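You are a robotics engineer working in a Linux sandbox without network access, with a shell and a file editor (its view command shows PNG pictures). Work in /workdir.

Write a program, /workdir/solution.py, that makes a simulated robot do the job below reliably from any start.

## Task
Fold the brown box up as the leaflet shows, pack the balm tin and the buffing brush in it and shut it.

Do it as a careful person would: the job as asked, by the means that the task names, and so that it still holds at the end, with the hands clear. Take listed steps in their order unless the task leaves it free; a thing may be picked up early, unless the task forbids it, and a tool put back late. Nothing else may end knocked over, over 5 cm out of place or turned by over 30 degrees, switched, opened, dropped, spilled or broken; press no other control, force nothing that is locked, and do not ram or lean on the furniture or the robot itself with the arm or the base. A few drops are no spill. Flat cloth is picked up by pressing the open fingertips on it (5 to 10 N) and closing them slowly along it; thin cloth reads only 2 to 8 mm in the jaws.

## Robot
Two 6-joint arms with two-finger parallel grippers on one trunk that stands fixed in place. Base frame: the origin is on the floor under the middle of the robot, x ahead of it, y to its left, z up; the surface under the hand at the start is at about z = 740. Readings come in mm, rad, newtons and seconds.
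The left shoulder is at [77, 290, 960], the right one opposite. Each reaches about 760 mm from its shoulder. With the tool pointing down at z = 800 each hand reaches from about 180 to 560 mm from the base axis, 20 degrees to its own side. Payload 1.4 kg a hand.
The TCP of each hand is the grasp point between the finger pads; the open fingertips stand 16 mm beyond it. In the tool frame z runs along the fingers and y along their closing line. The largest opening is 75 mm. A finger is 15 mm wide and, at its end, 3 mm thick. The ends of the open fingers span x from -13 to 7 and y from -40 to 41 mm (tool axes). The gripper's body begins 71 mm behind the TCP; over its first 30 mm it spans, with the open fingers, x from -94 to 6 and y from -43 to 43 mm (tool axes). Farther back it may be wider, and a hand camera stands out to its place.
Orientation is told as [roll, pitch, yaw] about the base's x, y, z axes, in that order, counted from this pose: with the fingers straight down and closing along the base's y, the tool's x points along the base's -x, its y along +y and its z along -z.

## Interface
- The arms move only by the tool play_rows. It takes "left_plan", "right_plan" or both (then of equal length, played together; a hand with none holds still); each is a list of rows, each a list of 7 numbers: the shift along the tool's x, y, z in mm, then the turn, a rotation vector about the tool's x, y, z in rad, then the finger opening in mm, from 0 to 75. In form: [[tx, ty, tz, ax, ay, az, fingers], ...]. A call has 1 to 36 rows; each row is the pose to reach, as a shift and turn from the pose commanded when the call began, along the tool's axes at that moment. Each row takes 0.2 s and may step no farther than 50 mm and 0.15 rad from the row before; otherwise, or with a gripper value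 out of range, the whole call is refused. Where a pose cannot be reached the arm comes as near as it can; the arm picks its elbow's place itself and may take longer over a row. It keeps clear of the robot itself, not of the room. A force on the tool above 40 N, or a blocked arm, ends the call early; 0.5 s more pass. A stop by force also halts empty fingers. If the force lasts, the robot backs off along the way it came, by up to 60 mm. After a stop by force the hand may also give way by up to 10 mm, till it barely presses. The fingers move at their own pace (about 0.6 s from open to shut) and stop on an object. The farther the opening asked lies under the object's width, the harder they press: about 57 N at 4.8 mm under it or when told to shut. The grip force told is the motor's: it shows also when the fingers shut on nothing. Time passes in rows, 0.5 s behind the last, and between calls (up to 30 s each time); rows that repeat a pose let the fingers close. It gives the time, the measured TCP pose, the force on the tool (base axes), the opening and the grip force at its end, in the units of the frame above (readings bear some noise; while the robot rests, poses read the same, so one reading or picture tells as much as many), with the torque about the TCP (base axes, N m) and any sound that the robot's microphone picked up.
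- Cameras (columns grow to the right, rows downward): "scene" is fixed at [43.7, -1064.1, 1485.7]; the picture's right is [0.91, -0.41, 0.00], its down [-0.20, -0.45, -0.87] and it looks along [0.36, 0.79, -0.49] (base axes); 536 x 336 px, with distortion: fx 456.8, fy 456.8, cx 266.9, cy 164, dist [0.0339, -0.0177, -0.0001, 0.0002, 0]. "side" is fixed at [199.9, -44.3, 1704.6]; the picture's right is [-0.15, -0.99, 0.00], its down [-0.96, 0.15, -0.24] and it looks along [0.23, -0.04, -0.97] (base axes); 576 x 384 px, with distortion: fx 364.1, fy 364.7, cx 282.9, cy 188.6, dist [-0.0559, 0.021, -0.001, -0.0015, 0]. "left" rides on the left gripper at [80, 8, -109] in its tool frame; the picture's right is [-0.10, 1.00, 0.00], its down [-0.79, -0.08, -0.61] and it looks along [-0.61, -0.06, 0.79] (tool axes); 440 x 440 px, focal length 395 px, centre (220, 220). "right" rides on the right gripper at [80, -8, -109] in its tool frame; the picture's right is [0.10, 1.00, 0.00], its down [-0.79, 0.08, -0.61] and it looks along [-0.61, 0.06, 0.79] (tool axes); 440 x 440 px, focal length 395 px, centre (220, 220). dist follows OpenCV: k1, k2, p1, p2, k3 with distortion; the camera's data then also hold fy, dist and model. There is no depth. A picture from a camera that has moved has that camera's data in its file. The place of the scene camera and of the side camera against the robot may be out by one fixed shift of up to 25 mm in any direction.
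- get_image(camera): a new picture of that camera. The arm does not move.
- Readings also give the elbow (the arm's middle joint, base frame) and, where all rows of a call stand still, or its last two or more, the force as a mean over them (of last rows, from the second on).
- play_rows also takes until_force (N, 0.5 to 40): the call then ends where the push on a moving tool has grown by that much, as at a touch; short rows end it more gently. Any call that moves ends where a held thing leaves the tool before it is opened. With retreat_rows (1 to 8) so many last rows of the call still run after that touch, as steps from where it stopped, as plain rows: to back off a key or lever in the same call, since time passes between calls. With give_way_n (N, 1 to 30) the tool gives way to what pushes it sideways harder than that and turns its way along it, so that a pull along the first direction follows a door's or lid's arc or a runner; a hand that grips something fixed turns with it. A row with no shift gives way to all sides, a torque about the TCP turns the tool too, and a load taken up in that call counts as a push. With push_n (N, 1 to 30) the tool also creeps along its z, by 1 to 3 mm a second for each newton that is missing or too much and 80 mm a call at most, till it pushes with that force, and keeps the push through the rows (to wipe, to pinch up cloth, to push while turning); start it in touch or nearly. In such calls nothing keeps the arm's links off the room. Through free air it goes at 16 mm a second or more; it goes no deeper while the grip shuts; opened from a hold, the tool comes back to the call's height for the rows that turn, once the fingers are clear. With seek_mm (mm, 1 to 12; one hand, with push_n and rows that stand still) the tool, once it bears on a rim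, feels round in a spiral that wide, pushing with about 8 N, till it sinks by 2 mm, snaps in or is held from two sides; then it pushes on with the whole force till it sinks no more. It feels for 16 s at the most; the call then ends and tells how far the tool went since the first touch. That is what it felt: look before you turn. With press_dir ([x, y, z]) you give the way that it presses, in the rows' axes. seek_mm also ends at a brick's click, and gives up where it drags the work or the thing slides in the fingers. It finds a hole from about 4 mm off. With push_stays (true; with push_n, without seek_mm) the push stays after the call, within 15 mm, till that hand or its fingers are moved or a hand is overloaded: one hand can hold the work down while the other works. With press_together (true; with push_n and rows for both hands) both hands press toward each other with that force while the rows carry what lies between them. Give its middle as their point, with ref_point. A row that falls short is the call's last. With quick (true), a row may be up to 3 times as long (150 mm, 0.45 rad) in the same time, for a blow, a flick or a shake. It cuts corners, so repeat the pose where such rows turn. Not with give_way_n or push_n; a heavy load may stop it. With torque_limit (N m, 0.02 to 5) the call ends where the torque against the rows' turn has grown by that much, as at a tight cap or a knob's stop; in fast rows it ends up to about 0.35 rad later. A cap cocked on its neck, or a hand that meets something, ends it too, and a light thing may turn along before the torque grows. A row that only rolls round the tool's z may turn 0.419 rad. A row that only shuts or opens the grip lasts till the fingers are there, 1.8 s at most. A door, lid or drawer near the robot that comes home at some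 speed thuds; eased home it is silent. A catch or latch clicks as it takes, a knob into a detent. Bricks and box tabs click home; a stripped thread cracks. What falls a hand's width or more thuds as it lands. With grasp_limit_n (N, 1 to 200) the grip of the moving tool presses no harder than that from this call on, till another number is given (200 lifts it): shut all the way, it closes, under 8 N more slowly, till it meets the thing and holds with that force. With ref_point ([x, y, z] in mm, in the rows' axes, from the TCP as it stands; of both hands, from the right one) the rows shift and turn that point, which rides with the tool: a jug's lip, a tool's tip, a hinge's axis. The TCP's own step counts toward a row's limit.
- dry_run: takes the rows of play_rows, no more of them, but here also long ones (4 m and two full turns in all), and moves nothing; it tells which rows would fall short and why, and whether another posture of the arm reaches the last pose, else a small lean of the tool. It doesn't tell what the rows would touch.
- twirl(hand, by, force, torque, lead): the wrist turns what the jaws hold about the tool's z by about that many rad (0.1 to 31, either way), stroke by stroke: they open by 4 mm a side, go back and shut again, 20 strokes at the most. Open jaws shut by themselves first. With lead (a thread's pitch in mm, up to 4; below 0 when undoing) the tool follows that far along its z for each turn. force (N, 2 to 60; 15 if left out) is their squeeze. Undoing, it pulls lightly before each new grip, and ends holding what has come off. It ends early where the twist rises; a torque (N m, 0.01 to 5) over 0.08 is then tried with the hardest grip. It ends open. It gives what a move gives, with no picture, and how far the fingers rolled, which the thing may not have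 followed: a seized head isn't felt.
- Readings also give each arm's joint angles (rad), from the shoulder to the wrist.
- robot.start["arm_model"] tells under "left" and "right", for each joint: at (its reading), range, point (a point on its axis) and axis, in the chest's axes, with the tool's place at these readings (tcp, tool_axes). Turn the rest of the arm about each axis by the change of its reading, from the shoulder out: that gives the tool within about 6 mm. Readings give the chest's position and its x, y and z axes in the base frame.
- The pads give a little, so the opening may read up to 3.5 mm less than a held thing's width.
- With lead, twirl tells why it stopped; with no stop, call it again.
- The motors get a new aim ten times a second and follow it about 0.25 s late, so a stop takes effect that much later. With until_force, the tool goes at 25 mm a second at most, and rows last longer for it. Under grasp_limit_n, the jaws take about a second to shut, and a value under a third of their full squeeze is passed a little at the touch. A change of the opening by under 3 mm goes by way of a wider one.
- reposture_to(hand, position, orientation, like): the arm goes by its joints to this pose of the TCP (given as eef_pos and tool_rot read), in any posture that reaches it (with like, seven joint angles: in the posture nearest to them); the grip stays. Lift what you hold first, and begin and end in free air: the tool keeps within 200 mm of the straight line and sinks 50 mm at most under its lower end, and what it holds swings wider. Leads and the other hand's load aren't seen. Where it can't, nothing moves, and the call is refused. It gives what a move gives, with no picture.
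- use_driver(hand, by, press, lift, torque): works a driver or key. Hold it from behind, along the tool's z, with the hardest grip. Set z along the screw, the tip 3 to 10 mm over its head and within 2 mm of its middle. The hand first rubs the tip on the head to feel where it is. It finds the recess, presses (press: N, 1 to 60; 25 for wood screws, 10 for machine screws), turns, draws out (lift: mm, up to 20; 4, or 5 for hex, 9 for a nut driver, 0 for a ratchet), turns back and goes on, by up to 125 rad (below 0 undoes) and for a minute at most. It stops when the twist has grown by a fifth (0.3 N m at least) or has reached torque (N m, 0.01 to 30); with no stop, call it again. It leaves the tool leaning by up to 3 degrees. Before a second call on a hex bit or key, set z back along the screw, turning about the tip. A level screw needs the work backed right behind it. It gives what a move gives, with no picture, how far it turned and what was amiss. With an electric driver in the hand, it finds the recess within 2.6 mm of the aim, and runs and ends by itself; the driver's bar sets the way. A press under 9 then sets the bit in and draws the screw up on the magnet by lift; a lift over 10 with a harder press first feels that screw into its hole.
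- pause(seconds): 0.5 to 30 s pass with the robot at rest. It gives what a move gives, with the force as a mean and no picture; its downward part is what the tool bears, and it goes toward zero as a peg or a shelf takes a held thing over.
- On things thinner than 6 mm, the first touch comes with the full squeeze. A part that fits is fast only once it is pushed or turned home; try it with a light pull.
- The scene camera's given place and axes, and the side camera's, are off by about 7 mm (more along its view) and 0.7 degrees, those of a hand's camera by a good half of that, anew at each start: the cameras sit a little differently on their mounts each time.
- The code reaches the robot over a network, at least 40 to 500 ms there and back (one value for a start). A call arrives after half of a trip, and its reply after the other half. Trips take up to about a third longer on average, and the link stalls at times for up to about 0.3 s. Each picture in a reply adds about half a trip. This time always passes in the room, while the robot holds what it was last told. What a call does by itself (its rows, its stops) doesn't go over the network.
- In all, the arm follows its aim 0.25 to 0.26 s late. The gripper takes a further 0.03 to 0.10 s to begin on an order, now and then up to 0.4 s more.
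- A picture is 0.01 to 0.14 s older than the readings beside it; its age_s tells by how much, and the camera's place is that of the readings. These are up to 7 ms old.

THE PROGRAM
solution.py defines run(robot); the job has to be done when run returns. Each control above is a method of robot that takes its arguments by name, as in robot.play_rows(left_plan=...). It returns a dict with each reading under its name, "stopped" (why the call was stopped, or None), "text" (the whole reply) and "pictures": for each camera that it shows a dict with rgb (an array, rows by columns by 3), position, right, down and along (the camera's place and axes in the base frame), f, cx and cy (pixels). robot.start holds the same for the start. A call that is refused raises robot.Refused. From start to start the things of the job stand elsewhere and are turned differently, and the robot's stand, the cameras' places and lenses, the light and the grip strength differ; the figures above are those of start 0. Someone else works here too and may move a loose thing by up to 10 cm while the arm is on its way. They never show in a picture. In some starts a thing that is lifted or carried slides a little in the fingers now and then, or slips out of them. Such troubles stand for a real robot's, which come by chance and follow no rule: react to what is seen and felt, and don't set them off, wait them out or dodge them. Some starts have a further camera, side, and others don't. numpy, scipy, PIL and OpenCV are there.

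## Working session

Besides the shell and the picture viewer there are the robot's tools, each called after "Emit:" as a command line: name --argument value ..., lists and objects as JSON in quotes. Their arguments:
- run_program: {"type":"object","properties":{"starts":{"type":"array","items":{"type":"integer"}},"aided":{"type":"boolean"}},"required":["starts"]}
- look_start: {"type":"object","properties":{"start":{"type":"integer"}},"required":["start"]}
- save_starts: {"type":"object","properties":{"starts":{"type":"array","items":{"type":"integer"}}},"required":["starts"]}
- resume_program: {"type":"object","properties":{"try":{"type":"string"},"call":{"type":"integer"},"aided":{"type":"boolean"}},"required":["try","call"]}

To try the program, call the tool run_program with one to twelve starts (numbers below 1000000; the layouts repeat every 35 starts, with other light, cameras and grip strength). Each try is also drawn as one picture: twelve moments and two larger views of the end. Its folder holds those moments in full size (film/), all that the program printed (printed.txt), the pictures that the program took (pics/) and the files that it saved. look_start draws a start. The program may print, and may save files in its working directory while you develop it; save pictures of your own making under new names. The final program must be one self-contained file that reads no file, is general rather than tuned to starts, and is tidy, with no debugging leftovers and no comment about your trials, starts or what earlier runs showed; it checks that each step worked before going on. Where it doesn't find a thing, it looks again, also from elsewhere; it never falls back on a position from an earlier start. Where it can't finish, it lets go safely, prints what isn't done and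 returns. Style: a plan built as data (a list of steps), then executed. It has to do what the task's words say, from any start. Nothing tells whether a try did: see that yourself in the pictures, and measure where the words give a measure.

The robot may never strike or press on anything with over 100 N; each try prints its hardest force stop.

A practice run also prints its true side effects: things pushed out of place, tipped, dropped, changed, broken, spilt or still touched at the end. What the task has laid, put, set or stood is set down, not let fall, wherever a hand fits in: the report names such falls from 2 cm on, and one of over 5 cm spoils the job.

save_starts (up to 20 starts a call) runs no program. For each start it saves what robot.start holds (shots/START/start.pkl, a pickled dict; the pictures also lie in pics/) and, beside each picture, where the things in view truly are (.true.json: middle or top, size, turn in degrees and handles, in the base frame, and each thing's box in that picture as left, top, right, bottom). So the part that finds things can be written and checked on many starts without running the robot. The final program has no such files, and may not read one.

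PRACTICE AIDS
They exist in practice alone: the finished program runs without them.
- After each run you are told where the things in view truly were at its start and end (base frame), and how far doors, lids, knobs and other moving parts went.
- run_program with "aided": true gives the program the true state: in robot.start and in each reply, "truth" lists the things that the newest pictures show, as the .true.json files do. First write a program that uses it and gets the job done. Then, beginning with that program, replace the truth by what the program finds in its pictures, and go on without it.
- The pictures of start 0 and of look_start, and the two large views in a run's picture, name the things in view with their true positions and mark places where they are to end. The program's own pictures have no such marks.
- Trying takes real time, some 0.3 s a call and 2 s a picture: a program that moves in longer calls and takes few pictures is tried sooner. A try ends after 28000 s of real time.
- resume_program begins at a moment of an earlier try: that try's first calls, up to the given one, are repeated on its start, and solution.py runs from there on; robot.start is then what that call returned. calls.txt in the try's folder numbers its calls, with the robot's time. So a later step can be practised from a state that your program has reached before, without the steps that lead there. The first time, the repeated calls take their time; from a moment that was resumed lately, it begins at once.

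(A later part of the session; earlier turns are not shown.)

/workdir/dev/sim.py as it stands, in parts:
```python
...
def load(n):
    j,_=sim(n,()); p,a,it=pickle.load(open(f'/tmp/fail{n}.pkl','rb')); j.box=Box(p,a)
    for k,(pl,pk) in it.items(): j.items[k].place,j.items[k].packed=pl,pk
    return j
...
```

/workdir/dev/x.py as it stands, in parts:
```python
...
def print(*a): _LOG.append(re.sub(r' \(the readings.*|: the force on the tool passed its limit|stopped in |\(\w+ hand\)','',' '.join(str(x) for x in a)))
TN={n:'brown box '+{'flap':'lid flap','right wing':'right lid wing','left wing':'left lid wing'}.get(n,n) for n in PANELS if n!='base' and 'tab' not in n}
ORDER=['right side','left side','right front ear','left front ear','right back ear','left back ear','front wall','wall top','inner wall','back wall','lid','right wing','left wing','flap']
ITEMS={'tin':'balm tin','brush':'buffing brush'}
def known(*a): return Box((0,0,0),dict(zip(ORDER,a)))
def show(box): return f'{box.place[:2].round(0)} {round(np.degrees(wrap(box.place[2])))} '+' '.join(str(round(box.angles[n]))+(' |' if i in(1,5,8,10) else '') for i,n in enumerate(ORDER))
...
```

```bash
cd /workdir && cat src/i1_work.py src/i2_look.py
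```

```text
# ---------------------------------------------------------------- through free air

HOLD_FORCE, DRAG_FORCE = 24., 11.
CARRY_HEIGHT = 62.
PARKED = vec(-1.5, -.05, 1.68, 1.3, np.pi / 2, 0)     # swung outwards, with the hand well above the table


class Workplace:
    """The arms, what is known of the things around them, and the ways between these."""

    def __init__(self, robot):
        self.link = Link(robot)
        self.arms = {name: Arm(self.link, name) for name in SIDE}
        self.items = {'brush': Item('brush', (104, 36, 29)), 'tin': Item('tin', (53, 53, 25))}
        self.bench = self.box = self.carried = None
        self.mapped, self.failures = False, 0
        self.parked, self.busy = set(), set()
        self.dice = np.random.default_rng(0)

    def other(self, arm):
        return self.arms['left' if arm.name == 'right' else 'right']

    def loose_items(self):
        return [item for item in self.items.values() if item.place is not None and not item.packed]

    def room(self, without=None):
        return self.bench.with_items([item for item in self.loose_items() if item is not without])

    def cloud(self, box=None, without=()):
        """Points on the card and on what is packed, in the box's axes."""
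        return np.vstack([(box or self.box).cloud(without)] + [
            self.box.to_own(item.to_world(item.cloud())) + CARD * UP for item in self.items.values() if item.packed])

    def set_box(self, box):
        """The box has moved, and what is packed with it."""
        for item in self.items.values():
            if item.packed:
                spot = box.to_world(self.box.to_own(item.origin))
                item.place = vec(*spot[:2], item.place[2] + box.place[2] - self.box.place[2])
        self.box = box

    def clearances(self, arm, gap, other_q, load=None):
        """A function that tells, for postures of an arm, how far it is from things, from the robot's body and from
        the other arm, and where its fingers are. A load is given as points in tool axes."""
        room, other = self.room(), self.other(arm)
        card = cKDTree(self.box.to_world(self.cloud()) if self.box else [0 * UP])
        rival = arm_balls(other.name, other_q, round(other.gap))[:2]

        def clearances(q):
            centres, radii, points = arm_balls(arm.name, q, gap)
            body, tips = body_room(centres, radii, points), centres[:, -1]
            if load is not None:
                tcp, axes = chain(arm.name, q)[:2]
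                centres = np.concatenate([centres, tcp[:, None] + load @ np.swapaxes(axes, 1, 2)], 1)
                radii = np.r_[radii, np.full(len(load), 3.)]
            things = np.minimum(np.minimum(card.query(centres)[0] - 2, centres[..., 2] - TABLE) - radii,
                                room.clearance(centres, radii)[:, None]).min(1)
            return np.c_[things, body, mutual_room(centres, radii, *rival)], tips

        return clearances

    def detours(self, start, goal):
        """Lists of postures between two others: none, then ever higher ones, and at last roundabout ones."""
        yield []
        lifts = sorted(itertools.product((0, 30, 60, 100, 150, 210), (0, 50, 100, -50, -100)),
                       key=lambda lift: lift[0] + 1.5 * abs(lift[1]))
        for up, out in lifts[1:]:
            high = [raised(start, up, out), raised(goal, up, out)]
            yield from (high[:1], high[1:], high)
        for spread in np.linspace(.1, 1, 250):
            high = [raised(q, *self.dice.uniform([30, -50], [130, 70])) for q in (start, goal)]
            via = high[0] + (high[1] - high[0]) * self.dice.uniform(0, 1, 6) + self.dice.normal(0, .5 * spread, 6)
            yield [high[0], np.clip(via, Q_LOW + .1, Q_HIGH - .1), high[1]]

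    def free_path(self, arm, goal, gap, other_q, load=None, start=None):
        """Postures that lead a hand to the goal over whatever lies between."""
        start = arm.q if start is None else start
        clearances = self.clearances(arm, round(max(gap, arm.gap)), other_q, load)
        ends, end_tips = clearances(np.array([start, goal]))
        for vias in self.detours(start, goal) if ends[1, 2] > 0 else ():
            postures = [start, *vias, goal]
            if vias and joint_room(np.array(vias)).min() < 0:
                continue
            found, tips = clearances(np.vstack([np.linspace(a, b, int(np.abs(b - a).max() / .05) + 2)
                                                for a, b in zip(postures, postures[1:])]))
            away = norm(tips[:, None] - end_tips)[..., None]
            if (found >= np.minimum((ends - 3 + away * vec(.2, 0, .06)).min(1), vec(22, 0, 14))).all():
                return postures
        return None

    def travel(self, arm, way, load=None, **options):
        self.go(arm, arm.posture(way), way.gap, load, **options)

    def go(self, arm, goal, gap=75., load=None, **options):
        other = self.other(arm)
        postures = self.free_path(arm, goal, gap, other.q, load)
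        if postures:
            self.parked.discard(arm.name)
            arm.swing(postures, gap, **options)
            arm.settle()
        elif other.name in self.busy | self.parked:
            raise Trouble(f'there is no free way for the {arm.name} hand')
        else:
            self.park(other, keep=arm)
            self.go(arm, goal, gap, load, **options)

    def bring_both(self, arm, way, other_way):
        """Takes both hands to waypoints at the box, in an order that leaves the second a free way."""
        turns = [(arm, way.on(self.box)), (self.other(arm), other_way.on(self.box))]
        self.park(turns[1][0])
        if not self.free_path(turns[1][0], turns[1][0].posture(turns[1][1]), other_way.gap, arm.posture(turns[0][1])):
            self.park(arm)
            turns.reverse()
        for hand, goal in turns:
            self.travel(hand, goal)
            self.busy.add(hand.name)

    def park(self, arm, keep=None):
        if arm.name not in self.parked:
            busy = set(self.busy)
            self.busy |= {keep.name} if keep else set()
            try:
                self.go(arm, PARKED)
            finally:
                self.busy = busy
            self.parked.add(arm.name)

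    def free_hands(self):
        """Lets go of everything and lifts both hands clear; one that only holds the card down goes last."""
        for arm in sorted(self.arms.values(), key=lambda arm: -arm.gap):
            try:
                if arm.now().tip[2] < TABLE + 120:
                    if arm.gap > 1:
                        arm.grip(min(75., arm.gap + 30), grasp_limit_n=200)
                    arm.rise(70)
            except Trouble as trouble:
                print(f'While letting go, {trouble}.')
        self.busy.clear()


# ---------------------------------------------------------------- looking

SURVEY_VIEWS = 10


def spread_out(postures, start, count):
    """So many postures that differ as much as possible, in the order of a short round."""
    weights = vec(1.5, 1.5, 1.5, 1, 1.3, .6)
    picked = []
    for _ in range(min(count, len(postures))):
        picked.append(postures[np.argmax(norm((postures[:, None] - (picked or [start])) * weights).min(1))])
    order = [start]
    while picked:
        order.append(picked.pop(np.argmin(abs(np.array(picked) - order[-1]).max(1))))
    return order[1:]


class Watcher(Workplace):
    """Finds the things with the scene camera and the cameras on the hands."""

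    def __init__(self, robot):
        super().__init__(robot)
        self.scene_twist = np.zeros(6)
        self.hand_views = {}
        for name, arm in self.arms.items():
            view = View(name, robot.start['pictures'].get(name) or self.link.picture(name)).posed(*arm.mount)
            view.hide(tool_balls(name, 75)[:, :3], tool_balls(name, 75)[:, 3])
            self.hand_views[name] = view

    def view(self, camera, picture=None):
        view = View(camera, picture or self.link.picture(camera))
        if camera in self.arms:
            view.q = self.arms[camera].posture_behind(view.position, view.axes)
            view = self.corrected(view)
        else:
            view = view.nudged(self.scene_twist)
        for arm in self.arms.values():
            centres, radii = arm.balls()
            view.hide(centres, radii + (0 if camera == arm.name else 10))
        return view.weigh(self.bench if self.mapped else None, self.loose_items())

    def corrected(self, view):
        """A hand camera's view with the pose that the calibration gives it."""
        arm = self.arms[view.camera]
        return view.posed(*arm.true_camera(view.q, arm.cal))

    def expected_views(self, arm, postures):
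        return [self.hand_views[arm.name].posed(*arm.true_camera(q, arm.cal)) for q in postures]

    def outlooks(self, arm, targets, count=2500):
        """Postures, clear of everything, in which the hand's camera looks down at one of the target points."""
        lean, azimuth, roll, distance = self.dice.uniform([0, 0, 0, 270], [.9, 2 * np.pi, 2 * np.pi, 380], (count, 4)).T
        axes = about(2, azimuth) @ about(1, lean) @ about(2, roll) @ HAND_DOWN
        sight = axes @ arm.mount[1] @ unit(vec(0, -.25, 1))
        q = solve(arm.name, self.dice.choice(targets, count) - sight * distance[:, None] - axes @ arm.mount[0], axes)
        q = q[(joint_room(q) > .12) & (sight[:, 2] < -.65)]
        return q[(self.clearances(arm, 75, self.other(arm).q)(q)[0] > vec(45, 15, 45)).all(1)]

    def view_from(self, arm, postures):
        """The view from the first of the postures that the hand can get to, in a list; empty if there is none."""
        for q in postures[:4]:
            if self.free_path(arm, q, 75., self.other(arm).q):
                self.go(arm, q)
                return [self.view(arm.name)]
        return []

    def overview(self, arm, cells, count):
        """Views from one hand that together show as many of these points as they can."""
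        self.park(self.other(arm))
        postures, views = self.outlooks(arm, cells)[:80], []
        expected = self.expected_views(arm, postures)
        shown = np.array([view.at(view.seen, view.project(cells)) * view.scale(cells).clip(0, .8) for view in expected])
        for _ in range(count * bool(expected)):
            order = np.argsort(-shown.sum(1))
            views += self.view_from(arm, postures[order])
            shown = np.maximum(shown - shown[order[0]], 0)
        return views

    def search_around(self):
        """Views of the whole reach from both hands, and then from the scene camera with the arms out of its way."""
        cells = grid(np.arange(200, 720, 30.), np.arange(-600, 601, 30.), [TABLE]).reshape(-1, 3)
        views = [view for arm in self.arms.values()
                 for view in self.overview(arm, cells[SIDE[arm.name] * cells[:, 1] > -150], 2)]
        for arm in self.arms.values():
            self.park(arm)
        return views + [self.view('scene')]

    def keep_before(self, point):
        """Until the bench is mapped, the hands stay this side of a point."""
        beyond = (CELLS[..., 0] > point[0]) | (CELLS @ unit(point) > norm(point))
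        self.bench = Room(np.ones(beyond.shape, bool), ~beyond, beyond)

    def find_blank(self, views):
        for _ in range(3):
            blank = Box((0, 0, 0))
            fits = [Fit(views, best_place(views, box, 20, 8, 10)[0], (30, 30, 10), {},
                        [(10, 10 if view.camera == 'scene' else 40) for view in views]).run((12, 8, 5, 3))
                    for box in likely_places(views, blank, 3)]
            fit = max(fits, key=Fit.merit, default=None)
            if fit and fit.merit() > 70 and fit.convincing(.2):
                return fit.box()
            views = self.search_around()
        raise Trouble('the flat box is nowhere to be seen')

    def survey(self):
        """Finds the blank, calibrates the cameras and the arms on it, maps the bench and finds the items."""
        self.keep_before(vec(520, 1))
        self.box = self.find_blank([self.view('scene', self.link.robot.start['pictures'].get('scene'))])
        for _ in range(4):
            self.keep_before(self.box.place[:2] + 80 * unit(self.box.place[:2]))
            first, views = self.box, []
            for arm in self.arms.values():
                self.park(self.other(arm))
                for q in spread_out(self.outlooks(arm, self.box.to_world(self.box.cloud())), arm.q, SURVEY_VIEWS):
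                    views += self.view_from(arm, [q])
            self.park(arm)
            scene = self.view('scene')
            self.box = self.find_blank([scene])
            if norm((self.box.place - first.place)[:2]) < 5 and abs(wrap(self.box.place[2] - first.place[2])) < .03:
                break
        self.calibrate(views, scene)
        views = [self.corrected(view) for view in views] + self.search_around()
        self.map_bench(views)

    def calibrate(self, views, scene):
        sightings = [Sighting(view, best_place([view], self.box, 60, 8, 10)[0], (14, 9, 5, 3)) for view in views]
        box = calibrate(self.arms, sightings, self.box)
        self.box = calibrate(self.arms, [Sighting(self.corrected(view), box, (6, 4, 2)) for view in views], box)
        self.scene_twist = Fit([scene], self.box, [1e-3] * 3, {}, [(14, 12)]).run((35, 25, 14, 8, 4, 3)).twist(0)[:6]

    def map_bench(self, views):
        things = [self.box.to_world(self.box.cloud())]
        self.bench = map_room(views, things)
        self.find_items(views)
        self.bench = map_room(views, things + [item.to_world(item.cloud()) for item in self.loose_items()])
        self.mapped = True

    # ------------------------------------------------------------ keeping track

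    def find_items(self, views):
        """Follows the loose items, and looks for those that are lost. An item that is hidden is left where it was."""
        for item in self.items.values():
            if not item.packed:
                place, match = find_item(views, item, self.box, self.bench, item.place)
                if match > .62:
                    item.place = place
                elif item.place is not None and bare_bench(views, item):
                    item.place = None

    def find_lost_items(self):
        for _ in range(3):
            if any(item.place is None for item in self.items.values()):
                self.find_items(self.search_around())
        for item in self.items.values():
            if item.place is None:
                raise Trouble(f'the {item.name} is nowhere to be seen')

    def vantages(self, arm, watched):
        """Postures for looking at the box; first those that show its place and the watched creases best."""
        postures = self.outlooks(arm, self.box.to_world(self.box.cloud()))[:40]
        room, doubts = self.room(), []
        for view in self.expected_views(arm, postures):
            fit = Fit([view], self.box, (10, 10, 5), dict.fromkeys(watched, 10.), [(1, 3)]).expect(room)
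            doubts.append(np.log(fit.doubts()[:fit.own] + .3) @ np.r_[1, 1, 1, [2] * len(watched)])
        return postures[np.argsort(doubts + .3 * abs(postures - arm.q).max(1))]

    @staticmethod
    def fitted(views, box, watched, scanned):
        """The fit of a box that lies about as given. The scanned creases may be at any angle."""
        spreads = [(1.5, 1.5) if view.camera == 'scene' else (1, 3) for view in views]
        box = Fit(views, box, (15, 15, 8), {}, spreads).run((12, 8, 5), watched).box()
        box = scan_creases(views, box, scanned, 150.)
        angles = {name: 10. if name in (*watched, *scanned) else 1.5 for name in CREASES}
        return Fit(views, box, (4, 4, 2), angles, spreads).run((8, 5, 2.5))

    def locate(self, views, watched=(), everywhere=False):
        """The best fit of the box in the views: where it was, or else wherever it has got to."""
        fits = [self.fitted(views, self.box, watched, watched)]
        if not fits[0].convincing(.06):
            boxes = [best_place(views, self.box, 120, 32, 15)[0]]
            if everywhere:
                boxes += [best_place(views, box, 20, 8, 10)[0] for box in likely_places(views, self.box, 3)]
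            fits += [self.fitted(views, box, watched, OUTER_CREASES if everywhere else watched)
                     for box in boxes + [self.box] * everywhere]
        return max(fits, key=lambda fit: fit.merit() + 8 * (fit is fits[0]))

    def look(self, watched=()):
        """Sees where the box and the items are now, and how far the watched creases are bent."""
        arms = sorted(self.arms.values(), key=lambda arm: (arm.name in self.parked,
                                                           norm(shoulder(arm.name) - self.box.origin)))
        views = []
        for attempt, arm in enumerate([arms[0], *arms]):
            self.park(self.other(arm))
            views = views[:-1] + self.view_from(arm, self.vantages(arm, watched)) + [self.view('scene')]
            fit = self.locate(views, watched, attempt > 0)
            if fit.convincing(.15):
                break
        else:
            if not fit.convincing(.4):
                raise Trouble('the box cannot be made out any more')
        self.set_box(fit.box().relaxed())
        self.find_items(views)

    def glance_at_box(self, arm):
        """With the hand just before the box: sees that the box is still there, and just where."""
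        views = [self.view(arm.name), self.view('scene')]
        fit = self.locate(views)
        if fit.convincing(.25):
            shift = norm((fit.box().to_world(self.box.cloud()) - self.box.to_world(self.box.cloud()))).max()
            self.set_box(self.box.at(fit.box().place))
            if shift > 14:
                raise Trouble('the box has moved')
        return views

    def glance(self, arm):
        """Sees that the items have not come into the way, either."""
        views = self.glance_at_box(arm)
        before = {item: item.origin for item in self.loose_items()}
        self.find_items(views)
        if any(item.place is None or norm(item.origin - origin) > 20 for item, origin in before.items()):
            raise Trouble('an item has moved')

    def glance_at(self, arm, item):
        """With the hand over an item: sees that the item is still there, and just where."""
        place, match = find_item([self.view(arm.name)], item, self.box, self.bench, item.place, 40)
        if match < .6:
            raise Trouble(f'the {item.name} is not where it was')
        item.place = vec(*place[:2], item.place[2] + (0 if item.round else wrap(2 * (place[2] - item.place[2])) / 2))
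```

```bash
cd /workdir && cat src/h_vision.py
```

```text
# ---------------------------------------------------------------- pictures

BENCH_COLOUR = vec(.67, 1, .94)


def colour_balanced(rgb):
    green = rgb[(rgb[..., 0] < .84 * rgb[..., 1]) & (rgb[..., 1] > 50)]
    if len(green) < 3000:
        return rgb
    return rgb * np.float32(BENCH_COLOUR / np.median(green / green[:, 1:2], 0))


class View:
    """A picture without distortion, the place of its camera, and the colour of each pixel."""

    def __init__(self, camera, picture):
        self.camera = camera
        self.position, self.axes = camera_pose(picture)
        self.focal, self.centre = vec(picture['f'], picture.get('fy', picture['f'])), vec(picture['cx'], picture['cy'])
        lens = np.c_[np.diag([*self.focal, 0])[:, :2], [*self.centre, 1]]
        rgb = cv2.undistort(np.float32(picture['rgb']), lens, vec(*picture.get('dist', [0] * 5)))
        self.seen = cv2.erode(np.uint8(rgb.sum(-1) > 0), np.ones((3, 3)))
        r, g, b = np.moveaxis(colour_balanced(cv2.GaussianBlur(rgb, (0, 0), .7) + 1), 2, 0)
        self.warmth = r - .555 * (g + b)            # zero half way between card and bench
        self.green = (r < .85 * g) & (b < 1.15 * g) & (g > 22)
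        self.red = (r > 1.5 * g) & (b > .64 * g) & (r > 50)
        self.tan = (r > 1.3 * b) & (r > 1.04 * g) & (r > 65) & ~self.red
        self.pale = (r > 105) & (r < 1.3 * b) & (r > .95 * g)
        self.brightness = rgb.max(-1)
        self.evidence = self.q = None

    def posed(self, position, axes):
        view = copy.copy(self)
        view.position, view.axes = position, axes
        return view

    def nudged(self, twist):
        """With the camera shifted (mm) and turned (mrad)."""
        return self.posed(self.position + twist[:3], turn(twist[3:6] / 1000) @ self.axes)

    def depth(self, points):
        return np.maximum((points - self.position) @ self.axes[:, 2], 1.)

    def project(self, points):
        own = (points - self.position) @ self.axes
        return own[..., :2] / np.maximum(own[..., 2:], 1.) * self.focal + self.centre

    def scale(self, points):
        """Pixels per mm."""
        return self.focal[0] / self.depth(points)

    def at(self, image, pixels):
        return ndimage.map_coordinates(np.float32(image), np.moveaxis(pixels, -1, 0)[::-1], order=1)

    def onto_table(self, rays):
        return self.position + rays * (TABLE - self.position[2]) / np.minimum(rays[..., 2:], -1e-3)

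    def on_table(self):
        """Where each pixel's ray meets the table's plane."""
        rays = (grid(*map(np.arange, self.seen.shape))[..., ::-1] - self.centre) / self.focal
        return self.onto_table(np.dstack([rays, np.ones(self.seen.shape)]) @ self.axes.T)

    def drawn(self, solids):
        """A mask of convex solids, each given by its corners."""
        mask = np.zeros(self.seen.shape, np.uint8)
        for corners in solids:
            if self.depth(corners).min() > 15:
                cv2.fillConvexPoly(mask, cv2.convexHull(np.int32(self.project(corners) * 16)), 1, shift=4)
        return mask

    def hide(self, centres, radii):
        """Marks as unseen what lies behind these balls."""
        for pixel, radius, scale, depth in zip(self.project(centres), radii, self.scale(centres), self.depth(centres)):
            if depth > radius + 8:
                cv2.circle(self.seen, np.int32(pixel).tolist(), int(radius * scale) + 2, 0, -1)

    def weigh(self, room=None, items=()):
        """Finds which pixels speak for card (1) and against it (-1): floor, leaflet and items say nothing."""
        if room:
            points = self.on_table()
            bench = (room.on_top(points) > 6) & (look_up(room.from_tall, points) > 5)
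        else:
            green = np.argwhere(cv2.erode(np.uint8(self.green), np.ones((7, 7))))[:, ::-1]
            bench = np.zeros(self.seen.shape, np.uint8)
            if len(green):
                cv2.fillConvexPoly(bench, cv2.convexHull(np.int32(green)), 1)
        free = 1 - self.drawn(item.to_world(item.cloud() * 1.2) for item in items)
        self.evidence = (np.float32(self.tan) * bench * free - self.green) * self.seen
        return self


# ---------------------------------------------------------------- finding the box in pictures

def panel_corners(box):
    """The corners of both faces of each panel, in the world."""
    folds = box.folds()
    return [box.to_world(np.vstack([panel.outline + UP * CARD / 2, panel.outline - UP * CARD / 2]) @ folds[name][0].T
                         + folds[name][1]) for name, panel in PANELS.items()]


def rim_samples():
    """Points along the rims of both faces of the flat panels: panel's number, point, and the rim's direction."""
    rows = []
    for number, panel in enumerate(PANELS.values()):
        for a, b in zip(panel.outline, np.roll(panel.outline, -1, 0)):
            for t, face in itertools.product(np.linspace(2.5, norm(b - a) - 2.5, int(norm(b - a) / 5)), (-1, 1)):
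                rows.append([number, *(a + t * unit(b - a) + face * CARD / 2 * UP), *unit(b - a)])
    rows = np.array(rows)
    return rows[:, 0].astype(int), rows[:, 1:4], rows[:, 4:]


RIM_PANELS, RIM_POINTS, RIM_DIRECTIONS = rim_samples()


def rim(box, step=0.):
    folds = box.folds()
    rotations, shifts = (np.array([folds[name][k] for name in PANELS])[RIM_PANELS] for k in (0, 1))
    return box.to_world(apply(rotations, RIM_POINTS + step * RIM_DIRECTIONS) + shifts)


def silhouette(view, box):
    """The numbers of the rim's samples that lie on the box's outline in a view, with their outward normals."""
    points = rim(box)
    pixels = view.project(points)
    normals = unit((view.project(rim(box, 1.)) - pixels)[:, ::-1] * (1, -1) + 1e-9)
    numbers = np.flatnonzero((view.at(view.seen, pixels) > .99) & (view.depth(points) > 40))
    numbers, normals = np.tile(numbers, 2), np.vstack([normals[numbers], -normals[numbers]])
    for corners in panel_corners(box):
        hull = cv2.convexHull(np.float32(view.project(corners)))[:, 0]
        free = ~inside(hull, pixels[numbers] + .1 * normals) & ~inside(hull, pixels[numbers] + 4 * normals)
        numbers, normals = numbers[free], normals[free]
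    return numbers, normals


def find_edges(view, pixels, normals, reach):
    """How far along each normal card gives way to bench; NaN where it doesn't within reach."""
    steps = np.arange(-int(reach) - 3, int(reach) + 3.1, .5)
    lines = pixels[:, None] + steps[:, None] * normals[:, None]
    warmth, seen = view.at(view.warmth, lines), view.at(view.seen, lines) > .99
    card, green = (view.at(mask, lines) > .5 for mask in (view.tan, view.green))
    before, after = warmth[:, 5:-6], warmth[:, 6:-5]
    edge = ((before > 0) & (after <= 0) & (card[:, :-11] | card[:, 3:-8]) & green[:, 11:]
            & seen[:, :-11] & seen[:, 11:])
    offsets = np.where(edge, steps[5:-6] + .5 * before / np.maximum(before - after, 1e-6), np.inf)
    offsets = offsets[np.arange(len(pixels)), abs(offsets).argmin(1)]
    return np.where(abs(offsets) <= reach, offsets, np.nan)


class Fit:
    """Fits the box's place, some of its creases and the cameras' poses to the edges of card against bench."""

    def __init__(self, views, box, place_spread, angle_spreads, view_spreads):
        self.given_views, self.given_box, self.names = views, box, list(angle_spreads)
        self.spreads = np.r_[place_spread, list(angle_spreads.values()),
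                             np.ravel([[shift] * 3 + [spin] * 3 + [.4] for shift, spin in view_spreads])]
        self.x = np.zeros(len(self.spreads))
        self.own = 3 + len(self.names)
        self.information = None

    def box(self, x=None):
        x = self.x if x is None else x
        box = self.given_box.at(self.given_box.place + x[:3] * vec(1, 1, np.pi / 180))
        return box.bent({name: box.angles[name] + change for name, change in zip(self.names, x[3:])})

    def twist(self, k, x=None):
        """A camera's shift and turn, and by how many pixels the card looks too wide to it."""
        return (self.x if x is None else x)[self.own + 7 * k:][:7]

    def view(self, k):
        return self.given_views[k].nudged(self.twist(k))

    def edges(self, k):
        """The outline in one view: the samples' numbers, points and normals, by how many mm they move along these
        for each unknown, and how precisely that can be seen."""
        view, box = self.view(k), self.box()
        numbers, normals = silhouette(view, box)
        points = rim(box)[numbers]
        pixels, scale = view.project(points), view.scale(points)
        rates = np.zeros((len(numbers), len(self.x)))
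        for column in [*range(self.own), *range(self.own + 7 * k, self.own + 7 * k + 6)]:
            x = self.x + .1 * (np.arange(len(self.x)) == column)
            moved = self.given_views[k].nudged(self.twist(k, x)).project(
                rim(self.box(x))[numbers] if column < self.own else points)
            rates[:, column] = ((moved - pixels) * normals).sum(1) / .1
        rates[:, self.own + 7 * k + 6] = 1
        return numbers, points, normals, rates / scale[:, None], np.hypot(.3 / scale, .35)

    def equations(self, k, reach, without):
        """For one view: each edge's offset in mm, how it changes with each unknown, and its spread."""
        view = self.view(k)
        numbers, points, normals, rates, spreads = self.edges(k)
        offsets = find_edges(view, view.project(points), normals,
                             max(reach * view.scale(self.box().origin).clip(.2, 2.5), 2))
        wanted = np.array([not hangs_on(name, without) for name in PANELS])[RIM_PANELS[numbers]]
        found = np.isfinite(offsets) & wanted
        return ((offsets - self.twist(k)[6]) / view.scale(points))[found], rates[found], spreads[found]

    def doubts(self):
        """The spread that is left of each unknown."""
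        return np.sqrt(np.diag(np.linalg.inv(self.information + np.diag(self.spreads ** -2.))))

    def expect(self, room):
        """Reckons with what a single view would show of the edges that have the bench behind them."""
        _, points, _, rates, spreads = self.edges(0)
        behind = self.view(0).onto_table(points - self.view(0).position)
        shown = (room.on_top(behind) > 10) & (look_up(room.from_low, behind) > 10)
        self.information = (rates.T * shown / spreads ** 2 / 6) @ rates
        return self

    def run(self, reaches, without=()):
        """Looks for the edges within ever shorter reaches, in mm."""
        for reach in reaches:
            offsets, rates, spreads = (np.concatenate(part) for part in zip(
                *(self.equations(k, reach, without) for k in range(len(self.given_views)))))
            step = 0 * self.x
            for tolerance in np.array([2, 1, .5, .3, .3]) * reach:
                errors = (offsets - rates @ step) / np.maximum(tolerance, 1.5 * spreads)
                weights = 1 / (1 + errors ** 2) ** 2 / spreads ** 2 / 6
                self.information = (rates.T * weights) @ rates
                step = np.linalg.solve(self.information + np.diag(self.spreads ** -2.),
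                                       rates.T @ (weights * offsets) - self.x / self.spreads ** 2)
            self.x = self.x + step
        return self

    def merit(self):
        good, bad = self.agreement
        return good - 2 * bad

    def convincing(self, share):
        good, bad = self.agreement
        return good > 25 and bad < share * good

    def agreement(self):
        """How many of the outline's samples lie on an edge, and how many are belied by the pictures."""
        box, good, bad = self.box(), 0, 0
        for k in range(len(self.given_views)):
            view = self.view(k)
            numbers, normals = silhouette(view, box)
            pixels, near = view.project(rim(box)[numbers]), 1 + 2 * view.scale(box.origin).clip(.2, 2.5)
            on_edge = np.isfinite(find_edges(view, pixels, normals, near))
            within, beyond = (view.at(view.evidence, pixels + side * (near + 1) * normals) for side in (-1, 1))
            good, bad = good + on_edge.sum(), bad + (~on_edge & ((within < -.5) | (beyond > .5))).sum()
        return good, bad


def places_around(place, distance, degrees, stride):
    steps = np.arange(-distance, distance + 1, stride)
    return place + grid(steps, steps, np.radians(np.arange(-degrees, degrees + 1, stride * .4))).reshape(-1, 3)


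def overlaps(views, box, places):
    """How well the box at each of these places covers card and keeps off the bench's green."""
    cloud = box.cloud()
    cloud = cloud[np.random.default_rng(0).permutation(len(cloud))[:70 if len(places) > 20000 else 200]]
    return np.concatenate([sum(view.at(view.evidence, view.project(on_places(part, cloud))).mean(1) for view in views)
                           for part in np.array_split(places, len(places) // 4000 + 1)])


def best_place(views, box, distance, degrees, stride):
    """The best place near the box's, and its overlap."""
    place = box.place
    for extent in ((distance, degrees, stride), (stride, stride * .4, stride / 3)):
        places = places_around(place, *extent)
        scores = overlaps(views, box, places) - 1e-4 * norm((places - box.place) * vec(1, 1, 150))
        place = places[np.argmax(scores)]
    return box.at(place), scores.max()


def likely_places(views, box, count):
    """The best few places on the whole table, each well apart from the others."""
    places = grid(np.arange(220, 760, 20.), np.arange(-640, 640, 20.), [0.]).reshape(-1, 3)
    middle = box.cloud().mean(0, keepdims=True)
    cover = sum(view.at(cv2.blur(view.evidence, (15, 15)), view.project(on_places(places, middle)))[:, 0]
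                for view in views)
    places = (places[cover > -.4, None] + np.outer(np.radians(np.arange(0, 360, 8)), UP)).reshape(-1, 3)
    if not len(places):
        return []
    scores, boxes = overlaps(views, box, places), []
    for _ in range(count):
        best = places[np.argmax(scores)]
        boxes.append(box.at(best))
        scores[(norm((places - best)[:, :2]) < 80) & (abs(wrap(places[:, 2] - best[2])) < .6)] = -np.inf
    return boxes


def covered(views, box):
    """The area in mm² of card that the box covers in the views, less that of bench."""
    corners = panel_corners(box)
    return sum(float((view.evidence * view.drawn(corners)).sum()) / view.scale(box.origin) ** 2 for view in views)


def scan_creases(views, box, names, least_gain):
    """Tries each crease at every angle, and takes another angle where it fits the pictures that much better."""
    for name in names:
        angles = np.arange(0, 126, 5.)
        gains = np.array([covered(views, box.bent({name: angle})) for angle in angles]) - covered(views, box)
        gains -= least_gain * (1 + abs(angles - box.angles[name]) / 60)
        if gains.max() > 0:
            box = box.bent({name: angles[np.argmax(gains)]})
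    return box


# ---------------------------------------------------------------- finding the bench and the items

def from_above(views, images, cells, height):
    """For each view, an image of it as seen from above on a level plane."""
    points = np.dstack([cells, np.full(cells.shape[:2], TABLE + height)])
    return np.array([view.at(image, view.project(points)) for view, image in zip(views, images)])


def largest_part(mask):
    labels, count = ndimage.label(mask)
    return labels == np.argmax(np.bincount(labels[mask], minlength=2)[1:]) + 1 if count else mask


def map_room(views, things):
    """The bench is what is green; what no view sees as green stands on it. The things are left out."""
    green = (from_above(views, [view.green * view.seen for view in views], CELLS, 0) > .7).any(0)
    loose = cKDTree(np.vstack(things)[:, :2]).query(CELLS, distance_upper_bound=40)[0] < 30
    bench = largest_part(ndimage.binary_opening(green | loose)) & ndimage.binary_opening(green, np.ones((2, 2)))
    if bench.sum() < 100:
        raise Trouble('the bench is not in view')
    top = inside(cv2.convexHull(np.float32(CELLS[bench]))[:, 0], CELLS, 1.)
    low = ndimage.binary_opening(top & ~green & ~loose, np.ones((2, 2)))
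    pale = (from_above(views, [view.pale * view.seen for view in views], CELLS, 0) > .5).any(0)
    tall = ndimage.binary_opening(ndimage.binary_closing(pale & low, iterations=3), np.ones((7, 7)))
    return Room(top, low, ndimage.binary_dilation(tall, iterations=4, mask=low | tall))


def item_pixels(view, item, box, scale):
    """Which pixels have the item's colour, and which show something else; dark ones say nothing."""
    if item.round:
        lid = cv2.morphologyEx(np.uint8(view.red), cv2.MORPH_CLOSE, np.ones((2 * int(5 * scale) + 1,) * 2)) > 0
        return lid, (view.green | view.tan) & ~lid
    card = cv2.dilate(view.drawn(panel_corners(box)), np.ones((5, 5))) > 0
    return view.tan & ~card, view.green | view.red


def find_item(views, item, box, room, near=None, within=190.):
    """The place where the item's coloured part fits the pictures best, and how well from 0 to 1."""
    size = 2.5
    low, high = (vec(170, -700), vec(830, 700)) if near is None else (near[:2] - within - 70, near[:2] + within + 70)
    cells = grid(*(np.arange(a, b, size) for a, b in zip(low, high)))
    votes, weights = 0, 0
    for view in views:
        scale = view.scale(vec(*(low + high) / 2, TABLE)).clip(.2, 1.5)
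        own, other = (np.array([from_above([view], [pixels * view.seen], cells, item.size[2] - depth)[0]
                                for depth in (2, 10)]) for pixels in item_pixels(view, item, box, scale))
        votes += scale * (own.min(0) - other.max(0))
        weights += scale * (own.min(0) + other.max(0))
    match = np.float32(votes / np.maximum(weights, .2))
    allowed = (room.on_top(cells) > 0) & (look_up(room.from_tall, cells) > 0)
    if near is not None:
        allowed &= norm(cells - near[:2]) < within
    offsets = grid(*[np.arange(-28, 29) * size] * 2)
    best = -1., None
    for yaw in [0.] if item.round else np.radians(np.arange(0, 180, 3)):
        outline = item.outline() @ about(2, yaw).T
        body, ring = inside(outline, offsets), inside(outline, offsets, 14) & ~inside(outline, offsets)
        template = cv2.GaussianBlur(np.float32(body / body.sum() - ring / ring.sum()), (0, 0), 1.2)
        scores = np.where(allowed, cv2.filter2D(match, -1, template, borderType=cv2.BORDER_CONSTANT), -1)
        scores /= 2 * template[body].sum()
        if scores.max() > best[0]:
            best = scores.max(), vec(*cells.reshape(-1, 2)[np.argmax(scores)], yaw)
    return best[1], best[0]


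def bare_bench(views, item):
    """Whether a view shows only the bench's green where the item was."""
    middle = item.to_world(item.outline() / 2 + item.size[2] * .7 * UP)
    return any(view.at(view.green * view.seen, view.project(middle)).mean() > .8 for view in views)


# ---------------------------------------------------------------- calibrating the arms on the flat blank

FINGER_CORNERS = np.array([[6.5, -39, 15.5], [6.5, 39, 15.5]])    # of the open fingers, on the camera's side
POSE_NOISE = np.diag([.6] * 3 + [2.] * 3) ** 2                    # what no calibration explains, in mm and mrad


def find_finger_corner(view, pixel):
    """The end of the dark finger that points up to near this pixel, if it stands out against its background."""
    left, top = np.int32(pixel) - 20
    window = cv2.resize(view.brightness[top:top + 46, left:left + 40], None, fx=4, fy=4)
    light, dark = np.median(window[:16]), np.percentile(window[-24:], 8)
    finger = ndimage.label(window < (light + dark) / 2)[0]
    finger = finger == np.argmax(np.bincount(finger[-1], minlength=2)[1:]) + 1
    widths = np.r_[finger.sum(1), [0] * 40]
    end = np.argmax(widths >= 8)
    if light - dark < 45 or end < 8 or not 14 < widths[end + 10] < 48 or not 24 < widths[end + 36] < 84:
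        return np.full(2, np.nan)
    return vec(left + (np.flatnonzero(finger[end + 8]).mean() + .5) / 4 - .5, top + end / 4 - .5)


class Sighting:
    """Where a hand's camera was, if the blank lies as given, and the weights of that shift and turn."""

    def __init__(self, view, box, reaches):
        fit = Fit([view], box, [1e-3] * 3, {}, [(15, 40)]).run(reaches)
        self.view, self.box = fit.view(0), box
        spread = np.linalg.inv(fit.information + np.diag(fit.spreads ** -2.))[3:9, 3:9] + POSE_NOISE
        self.weights = np.linalg.cholesky(np.linalg.inv(spread)).T

    def errors(self, box, position, axes):
        """Of a camera pose, with the blank at another place."""
        position, axes = self.box.to_world(box.to_own(position)), self.box.axes @ box.axes.T @ axes
        return self.weights @ np.r_[position - self.view.position, 1000 * turn_vector(axes @ self.view.axes.T)]


def calibrate(arms, sightings, box):
    """Sets the calibration of both arms, and returns the blank at the place that goes with it."""
    fingers = []
    for arm in arms.values():
        views = [sighting.view for sighting in sightings if sighting.view.camera == arm.name]
        for corner in FINGER_CORNERS:
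            found = np.array([find_finger_corner(view, view.posed(*arm.mount).project(corner)) for view in views])
            if np.isfinite(found[:, 0]).sum() > 1:
                fingers.append((arm, views[0], corner, np.nanmedian(found, 0)))

    def unknowns(x):
        return (box.at(box.place + x[:3] * vec(1, 1, .005)),
                dict(zip(arms, CAL_MEAN + x[3:].reshape(2, -1) * CAL_SPREAD)))

    def errors(x):
        placed, cals = unknowns(x)
        rows = [x[3:], x[:3] / 30]
        for sighting in sightings:
            name = sighting.view.camera
            rows.append(sighting.errors(placed, *arms[name].true_camera(sighting.view.q, cals[name])))
        rows += [(view.posed(*arm.true_mount(cals[arm.name])).project(corner) - pixel) / .4
                 for arm, view, corner, pixel in fingers]
        return np.concatenate(rows)

    x = np.concatenate([[0, 0, 0]] + [(arm.cal - CAL_MEAN) / CAL_SPREAD for arm in arms.values()])
    for loss in ('soft_l1', 'cauchy'):
        x = least_squares(errors, x, loss=loss, f_scale=2.5, ftol=1e-3).x
    box, cals = unknowns(x)
    for name, arm in arms.items():
        arm.cal = cals[name]
    return box
```

```bash
cd /workdir && cat tools/ed.py && cat dev/sim.py && cat tools/log.sh && cat tools/res.py && : > /tmp/x && python3 - <<'E'
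import pickle
L=pickle.load(open('dev/layouts.pkl','rb'))
import numpy as np
for k,v in L.items(): print(k,[np.round(x).astype(int).tolist() if x is not None else None for x in v])
E
```

```text
def sub(f,a,b,cnt=1):
    f='/workdir/'+f; s=open(f).read(); assert a in s,(f,a); open(f,'w').write(s.replace(a,b,cnt))
def between(f,a,b,new):
    f='/workdir/'+f; s=open(f).read(); i=s.index(a); j=s.index(b,i+1) if b else len(s); open(f,'w').write(s[:i]+new+s[j:])
"""kinematic dry run of the plan: perfect arms, the box does what the steps expect"""
import sys,pickle,glob
exec(''.join(open(f).read() for f in sorted(glob.glob('/workdir/src/*.py'))+['/workdir/dev/x.py']))
import builtins
LAY=pickle.load(open('/workdir/dev/layouts.pkl','rb')); ROOMS=pickle.load(open('/workdir/dev/rooms.pkl','rb'))
class Fake:
    class Refused(Exception): pass
    def __init__(s,n):
        s.start=pickle.load(open(f'/workdir/shots/{n}/start.pkl','rb')); s.r=dict(s.start); s.r['stopped']=None; s.r['text']=''; s.n=0; s.job=None
    def pause(s,seconds): s.n+=1; s.r['time']+=seconds; return s.r
    def play_rows(s,**k):
        s.n+=1
        for h in SIDE:
            if h+'_plan' in k:
                P=np.array(k[h+'_plan']); p=np.array(s.r[h+'_eef_pos']); R=Rotation.from_euler('xyz',s.r[h+'_tool_rot']).as_matrix()@HAND_DOWN
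                pp=p+P[:,:3]@R.T; RR=R@turn(P[:,3:6]); q=solve(h,pp,RR)
                if joint_room(q).min()<-.02: print('   ROW OUT OF RANGE',h,joint_room(q).min().round(2))
                s.r[h+'_joint angles']=np.insert(q[-1],2,0); s.r[h+'_eef_pos']=pp[-1]; s.r[h+'_tool_rot']=Rotation.from_matrix(RR[-1]@HAND_DOWN.T).as_euler('xyz'); g=P[-1,6]; old=s.r[h+'_finger_gap']
                s.r[h+'_finger_gap']=g if g>0 else 62 if k.get('grasp_limit_n') in(12,18) else s.packing or 2.; s.r['time']+=.2*len(P)+.6
        return s.r
class S(Job):
    def look(s,watched=()):
        s.link.robot.packing=False
        if 'inner wall' in watched and len(watched)==3: s.link.clicks+=2
        print(f'  look t{s.link.reply["time"]:.0f} c{time.process_time()-s.t0:.0f}',show(s.box))
    def glance(s,arm): pass
    def glance_at(s,arm,item): s.link.robot.packing=item.size[1]
    def see_packed(s,*a): pass
    def glance_at_box(s,arm): pass
    def recover(s): raise SystemError([l for l in _LOG if l.startswith('While')][-1])
def sim(n,stages=range(9),angles=None):
    f=Fake(n); f.packing=False; j=S(f); xe,yl,c,yaw,tin,br,by=LAY[n]; j.t0=time.process_time()
    j.bench=Room(*ROOMS[n]); j.mapped=True; j.box=Box((*c[:2],np.radians(yaw)),angles); j.items['tin'].place=vec(*tin[:2],0); j.items['brush'].place=vec(*br[:2],np.radians(by))
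    _LOG.clear(); ok='ok'
    if stages:
        for a in j.arms.values(): j.park(a)
    try:
        for k,(title,chains) in enumerate(PLAN):
            if k in stages: j.complete(chains)
    except (Trouble,SystemError) as e: ok=str(e); pickle.dump((j.box.place,j.box.angles,{k:(i.place,i.packed) for k,i in j.items.items()}),open(f'/tmp/fail{n}.pkl','wb'))
    return j,ok
def load(n):
    j,_=sim(n,()); p,a,it=pickle.load(open(f'/tmp/fail{n}.pkl','rb')); j.box=Box(p,a)
    for k,(pl,pk) in it.items(): j.items[k].place,j.items[k].packed=pl,pk
    return j
def plot(j,extra=None):
    im=np.zeros((400,500,3),np.uint8); P=lambda p:(int(250-p[1]*.4),int(390-p[0]*.4)); r=j.room()
    for m,c in((r.top,(60,90,40)),(r.low,(0,0,160)),(r.tall,(200,200,200))):
        for p in CELLS[m]: cv2.circle(im,P(p),2,c,-1)
    for p in j.box.to_world(j.box.cloud()): cv2.circle(im,P(p),1,(90,170,220),-1)
    for h in SIDE: cv2.circle(im,P(shoulder(h)),12,(255,255,255),1); cv2.circle(im,P(shoulder(h)),192,(90,90,90),1)
    for p in extra if extra is not None else (): cv2.circle(im,P(p),1,(255,255,0),-1)
    return im
if __name__=='__main__':
    for n in map(int,[a for a in sys.argv[1:] if a!='-v']):
        j,ok=sim(n); open(f'/tmp/sim{n}.txt','w').write('\n'.join(_LOG))
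        if '-v' in sys.argv: builtins.print('\n'.join(_LOG))
        builtins.print(n,ok,'slides',sum(l.startswith('slide') for l in _LOG),'asides',sum(l.startswith('set the') for l in _LOG),show(j.box)[:18],'calls',j.link.robot.n,'cpu',round(time.process_time()-j.t0),flush=True)
#!/usr/bin/env python3
"""log.sh [run pattern] [from line]: the logs, with only the creases that changed"""
import sys,glob,re,os
p=sys.argv[1] if len(sys.argv)>1 else sorted(os.listdir('/workdir/runs'))[-1].split('_')[0]
N='rs ls rfe lfe rbe lbe fw wt iw bw l rw lw f'.split()
for d in sorted(glob.glob(f'/workdir/runs/{p}*')):
    print('==',d.split('/')[-1]); old=[0]*14; o=''; pl=None
    if not os.path.exists(d+'/log.txt'): continue
    for l in open(d+'/log.txt').read().split('\n'):
        m=re.match(r' (#\d+ )?c(\d+) \[ *(-?\d+)\.? +(-?\d+)\.? *\] (-?\d+) ((?:-?\d+ (?:\| )?){14})(.*)',l+' ')
        if m:
            a=[int(x) for x in m[6].replace('|','').split()]; ch=[i for i in range(14) if abs(a[i]-old[i])>2]; P=[int(m[k]) for k in(3,4,5)]
            o+=f' c{m[2]}'+(f' @{P[0]},{P[1]},{P[2]}' if pl is None or max(abs(P[0]-pl[0]),abs(P[1]-pl[1]),2*abs((P[2]-pl[2]+180)%360-180))>14 else '')+''.join(f' {N[i]}{a[i]}' for i in ch)+(' '+m[7].strip() if m[7].strip() else '')+';'; pl=P
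            for i in ch: old[i]=a[i]
        else:
            l=re.sub(r'While about to [^:]*: ','W:',l); l=re.sub(r' goal.*|\'|the ','',l).replace('right ','R').replace('left ','L').replace('. ',' ').replace('.]',']'); o+=' '+re.sub(' +',' ',l).replace('[ ','[')
    print(o[-int(sys.argv[2]):] if len(sys.argv)>2 else o)
"""res.py try:call ... -> dev/resume.py with the states (the call must be the last of a look)"""
import sys,pickle,zlib,base64
out=[]
for a in sys.argv[1:]:
    t,c=a.split(':'); c=int(c); S=pickle.load(open(f'/workdir/runs/{t}/store.pkl','rb'))
    lines=open(f'/workdir/runs/{t}/calls.txt').read().split('\n'); time=float(lines[c-1].split()[1]); base=len([l for l in lines if l])-max([s[1] for s in S['shots']]+[e['n'] for e in S.get('tape',[])])
    R=[r for r in S['records'] if r['call']+base<c and r['kind']=='look']; r=R[-1]; i=S['records'].index(r) if 0 else [k for k,x in enumerate(S['records']) if x is r][0]
    nxt=S['records'][min(i+1,len(S['records'])-1)]
    items,parked,clicks=r['after'][2:] if 'after' in r else (nxt['items'],r['parked'],0)
    D={k:S[k] for k in('cal','mount','twist','off','room')}; D.update(tag=a,box=r['got'],items=items,parked=set(),clicks=clicks)
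    out.append(f'RESUME[{time}]={base64.b64encode(zlib.compress(pickle.dumps(D),9))!r}\n'); print(a,time,base,r['call'])
open('/workdir/dev/resume.py','w').write(''.join(out))
0 [304, 176, [440, -101, 741], -148, [366, 123, 752], [637, 54, 754], 19]
1 [208, 96, [412, -324, 741], -2, [268, -36, 752], [490, 17, 754], -149]
2 [280, 92, [524, -291, 741], 158, [473, -17, 752], [595, -9, 754], -140]
3 [244, 224, [431, -93, 741], 144, [441, 124, 752], [564, 168, 754], -71]
4 [244, 100, [402, -195, 741], 145, [452, 48, 752], [592, -42, 754], 151]
5 [252, 204, [420, -127, 741], -150, [437, 128, 752], [557, 97, 754], -133]
6 [292, 72, [479, -288, 741], -173, [361, -30, 752], [479, -36, 754], 34]
7 [272, 132, [473, -292, 741], 154, [518, 70, 752], [557, -80, 754], 136]
8 [260, 208, [398, -85, 741], 145, [328, 111, 752], [579, 92, 754], 16]
9 [344, 248, [475, -56, 741], 161, [467, 187, 752], [631, 161, 754], -67]
10 [348, 100, [506, -308, 741], -156, [487, -28, 752], [607, -11, 754], -39]
11 [244, 216, [466, -161, 741], 176, [588, 85, 752], [467, 132, 754], -129]
12 [240, 184, [533, -150, 741], 125, [343, 113, 752], [496, 96, 754], -119]
13 [312, 188, [468, -138, 741], -169, [693, 111, 752], [543, 93, 754], -9]
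14 [264, 132, [411, -161, 741], 147, [370, 50, 752], [640, 42, 754], 13]
15 [356, 184, [518, -192, 741], -4, [422, 124, 752], [716, 70, 754], -27]
16 [296, 156, [477, -265, 741], -149, [621, -57, 752], [483, 68, 754], 76]
17 [244, 232, [460, -143, 741], -164, [312, 211, 752], [416, 74, 754], -7]
18 [180, 80, [383, -266, 741], 152, [263, -5, 752], [382, 25, 754], -62]
19 [208, 296, [322, -53, 741], -165, [333, 213, 752], [494, 198, 754], 55]
20 [344, 204, [527, -208, 741], 150, [426, -7, 752], [651, 103, 754], 7]
21 [364, 156, [491, -242, 741], -26, [419, 46, 752], [556, 95, 754], -61]
22 [200, 184, [346, -163, 741], -157, [261, 89, 752], [382, 73, 754], 140]
23 [244, 308, [363, -75, 741], -177, [330, 222, 752], [536, 161, 754], 28]
24 [356, 152, [487, -137, 741], 158, [466, 91, 752], [603, 75, 754], -44]
25 [284, 240, [528, -194, 741], 143, [396, 131, 752], [603, 63, 754], -174]
26 [184, 596, [507, 288, 741], -140, [280, 276, 752], [532, 524, 754], -172]
27 [252, 140, [424, -321, 741], 10, [308, 63, 752], [290, -53, 754], 62]
28 [236, 88, [418, -280, 741], 171, [530, 25, 752], [441, 4, 754], -113]
29 [336, 164, [488, -268, 741], -7, [440, 83, 752], [605, 86, 754], -75]
30 [192, 188, [374, -250, 741], 10, [374, 144, 752], [567, 47, 754], -37]
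31 [260, 180, [422, -185, 741], -177, [359, 41, 752], [312, 149, 754], -13]
32 [196, 152, [326, -186, 741], -161, [402, 74, 752], [574, -15, 754], 177]
33 [232, 144, [410, -238, 741], -171, [324, 51, 752], [578, -16, 754], -168]
34 [284, 148, [495, -293, 741], -27, [361, -4, 752], [494, 59, 754], 84]
```

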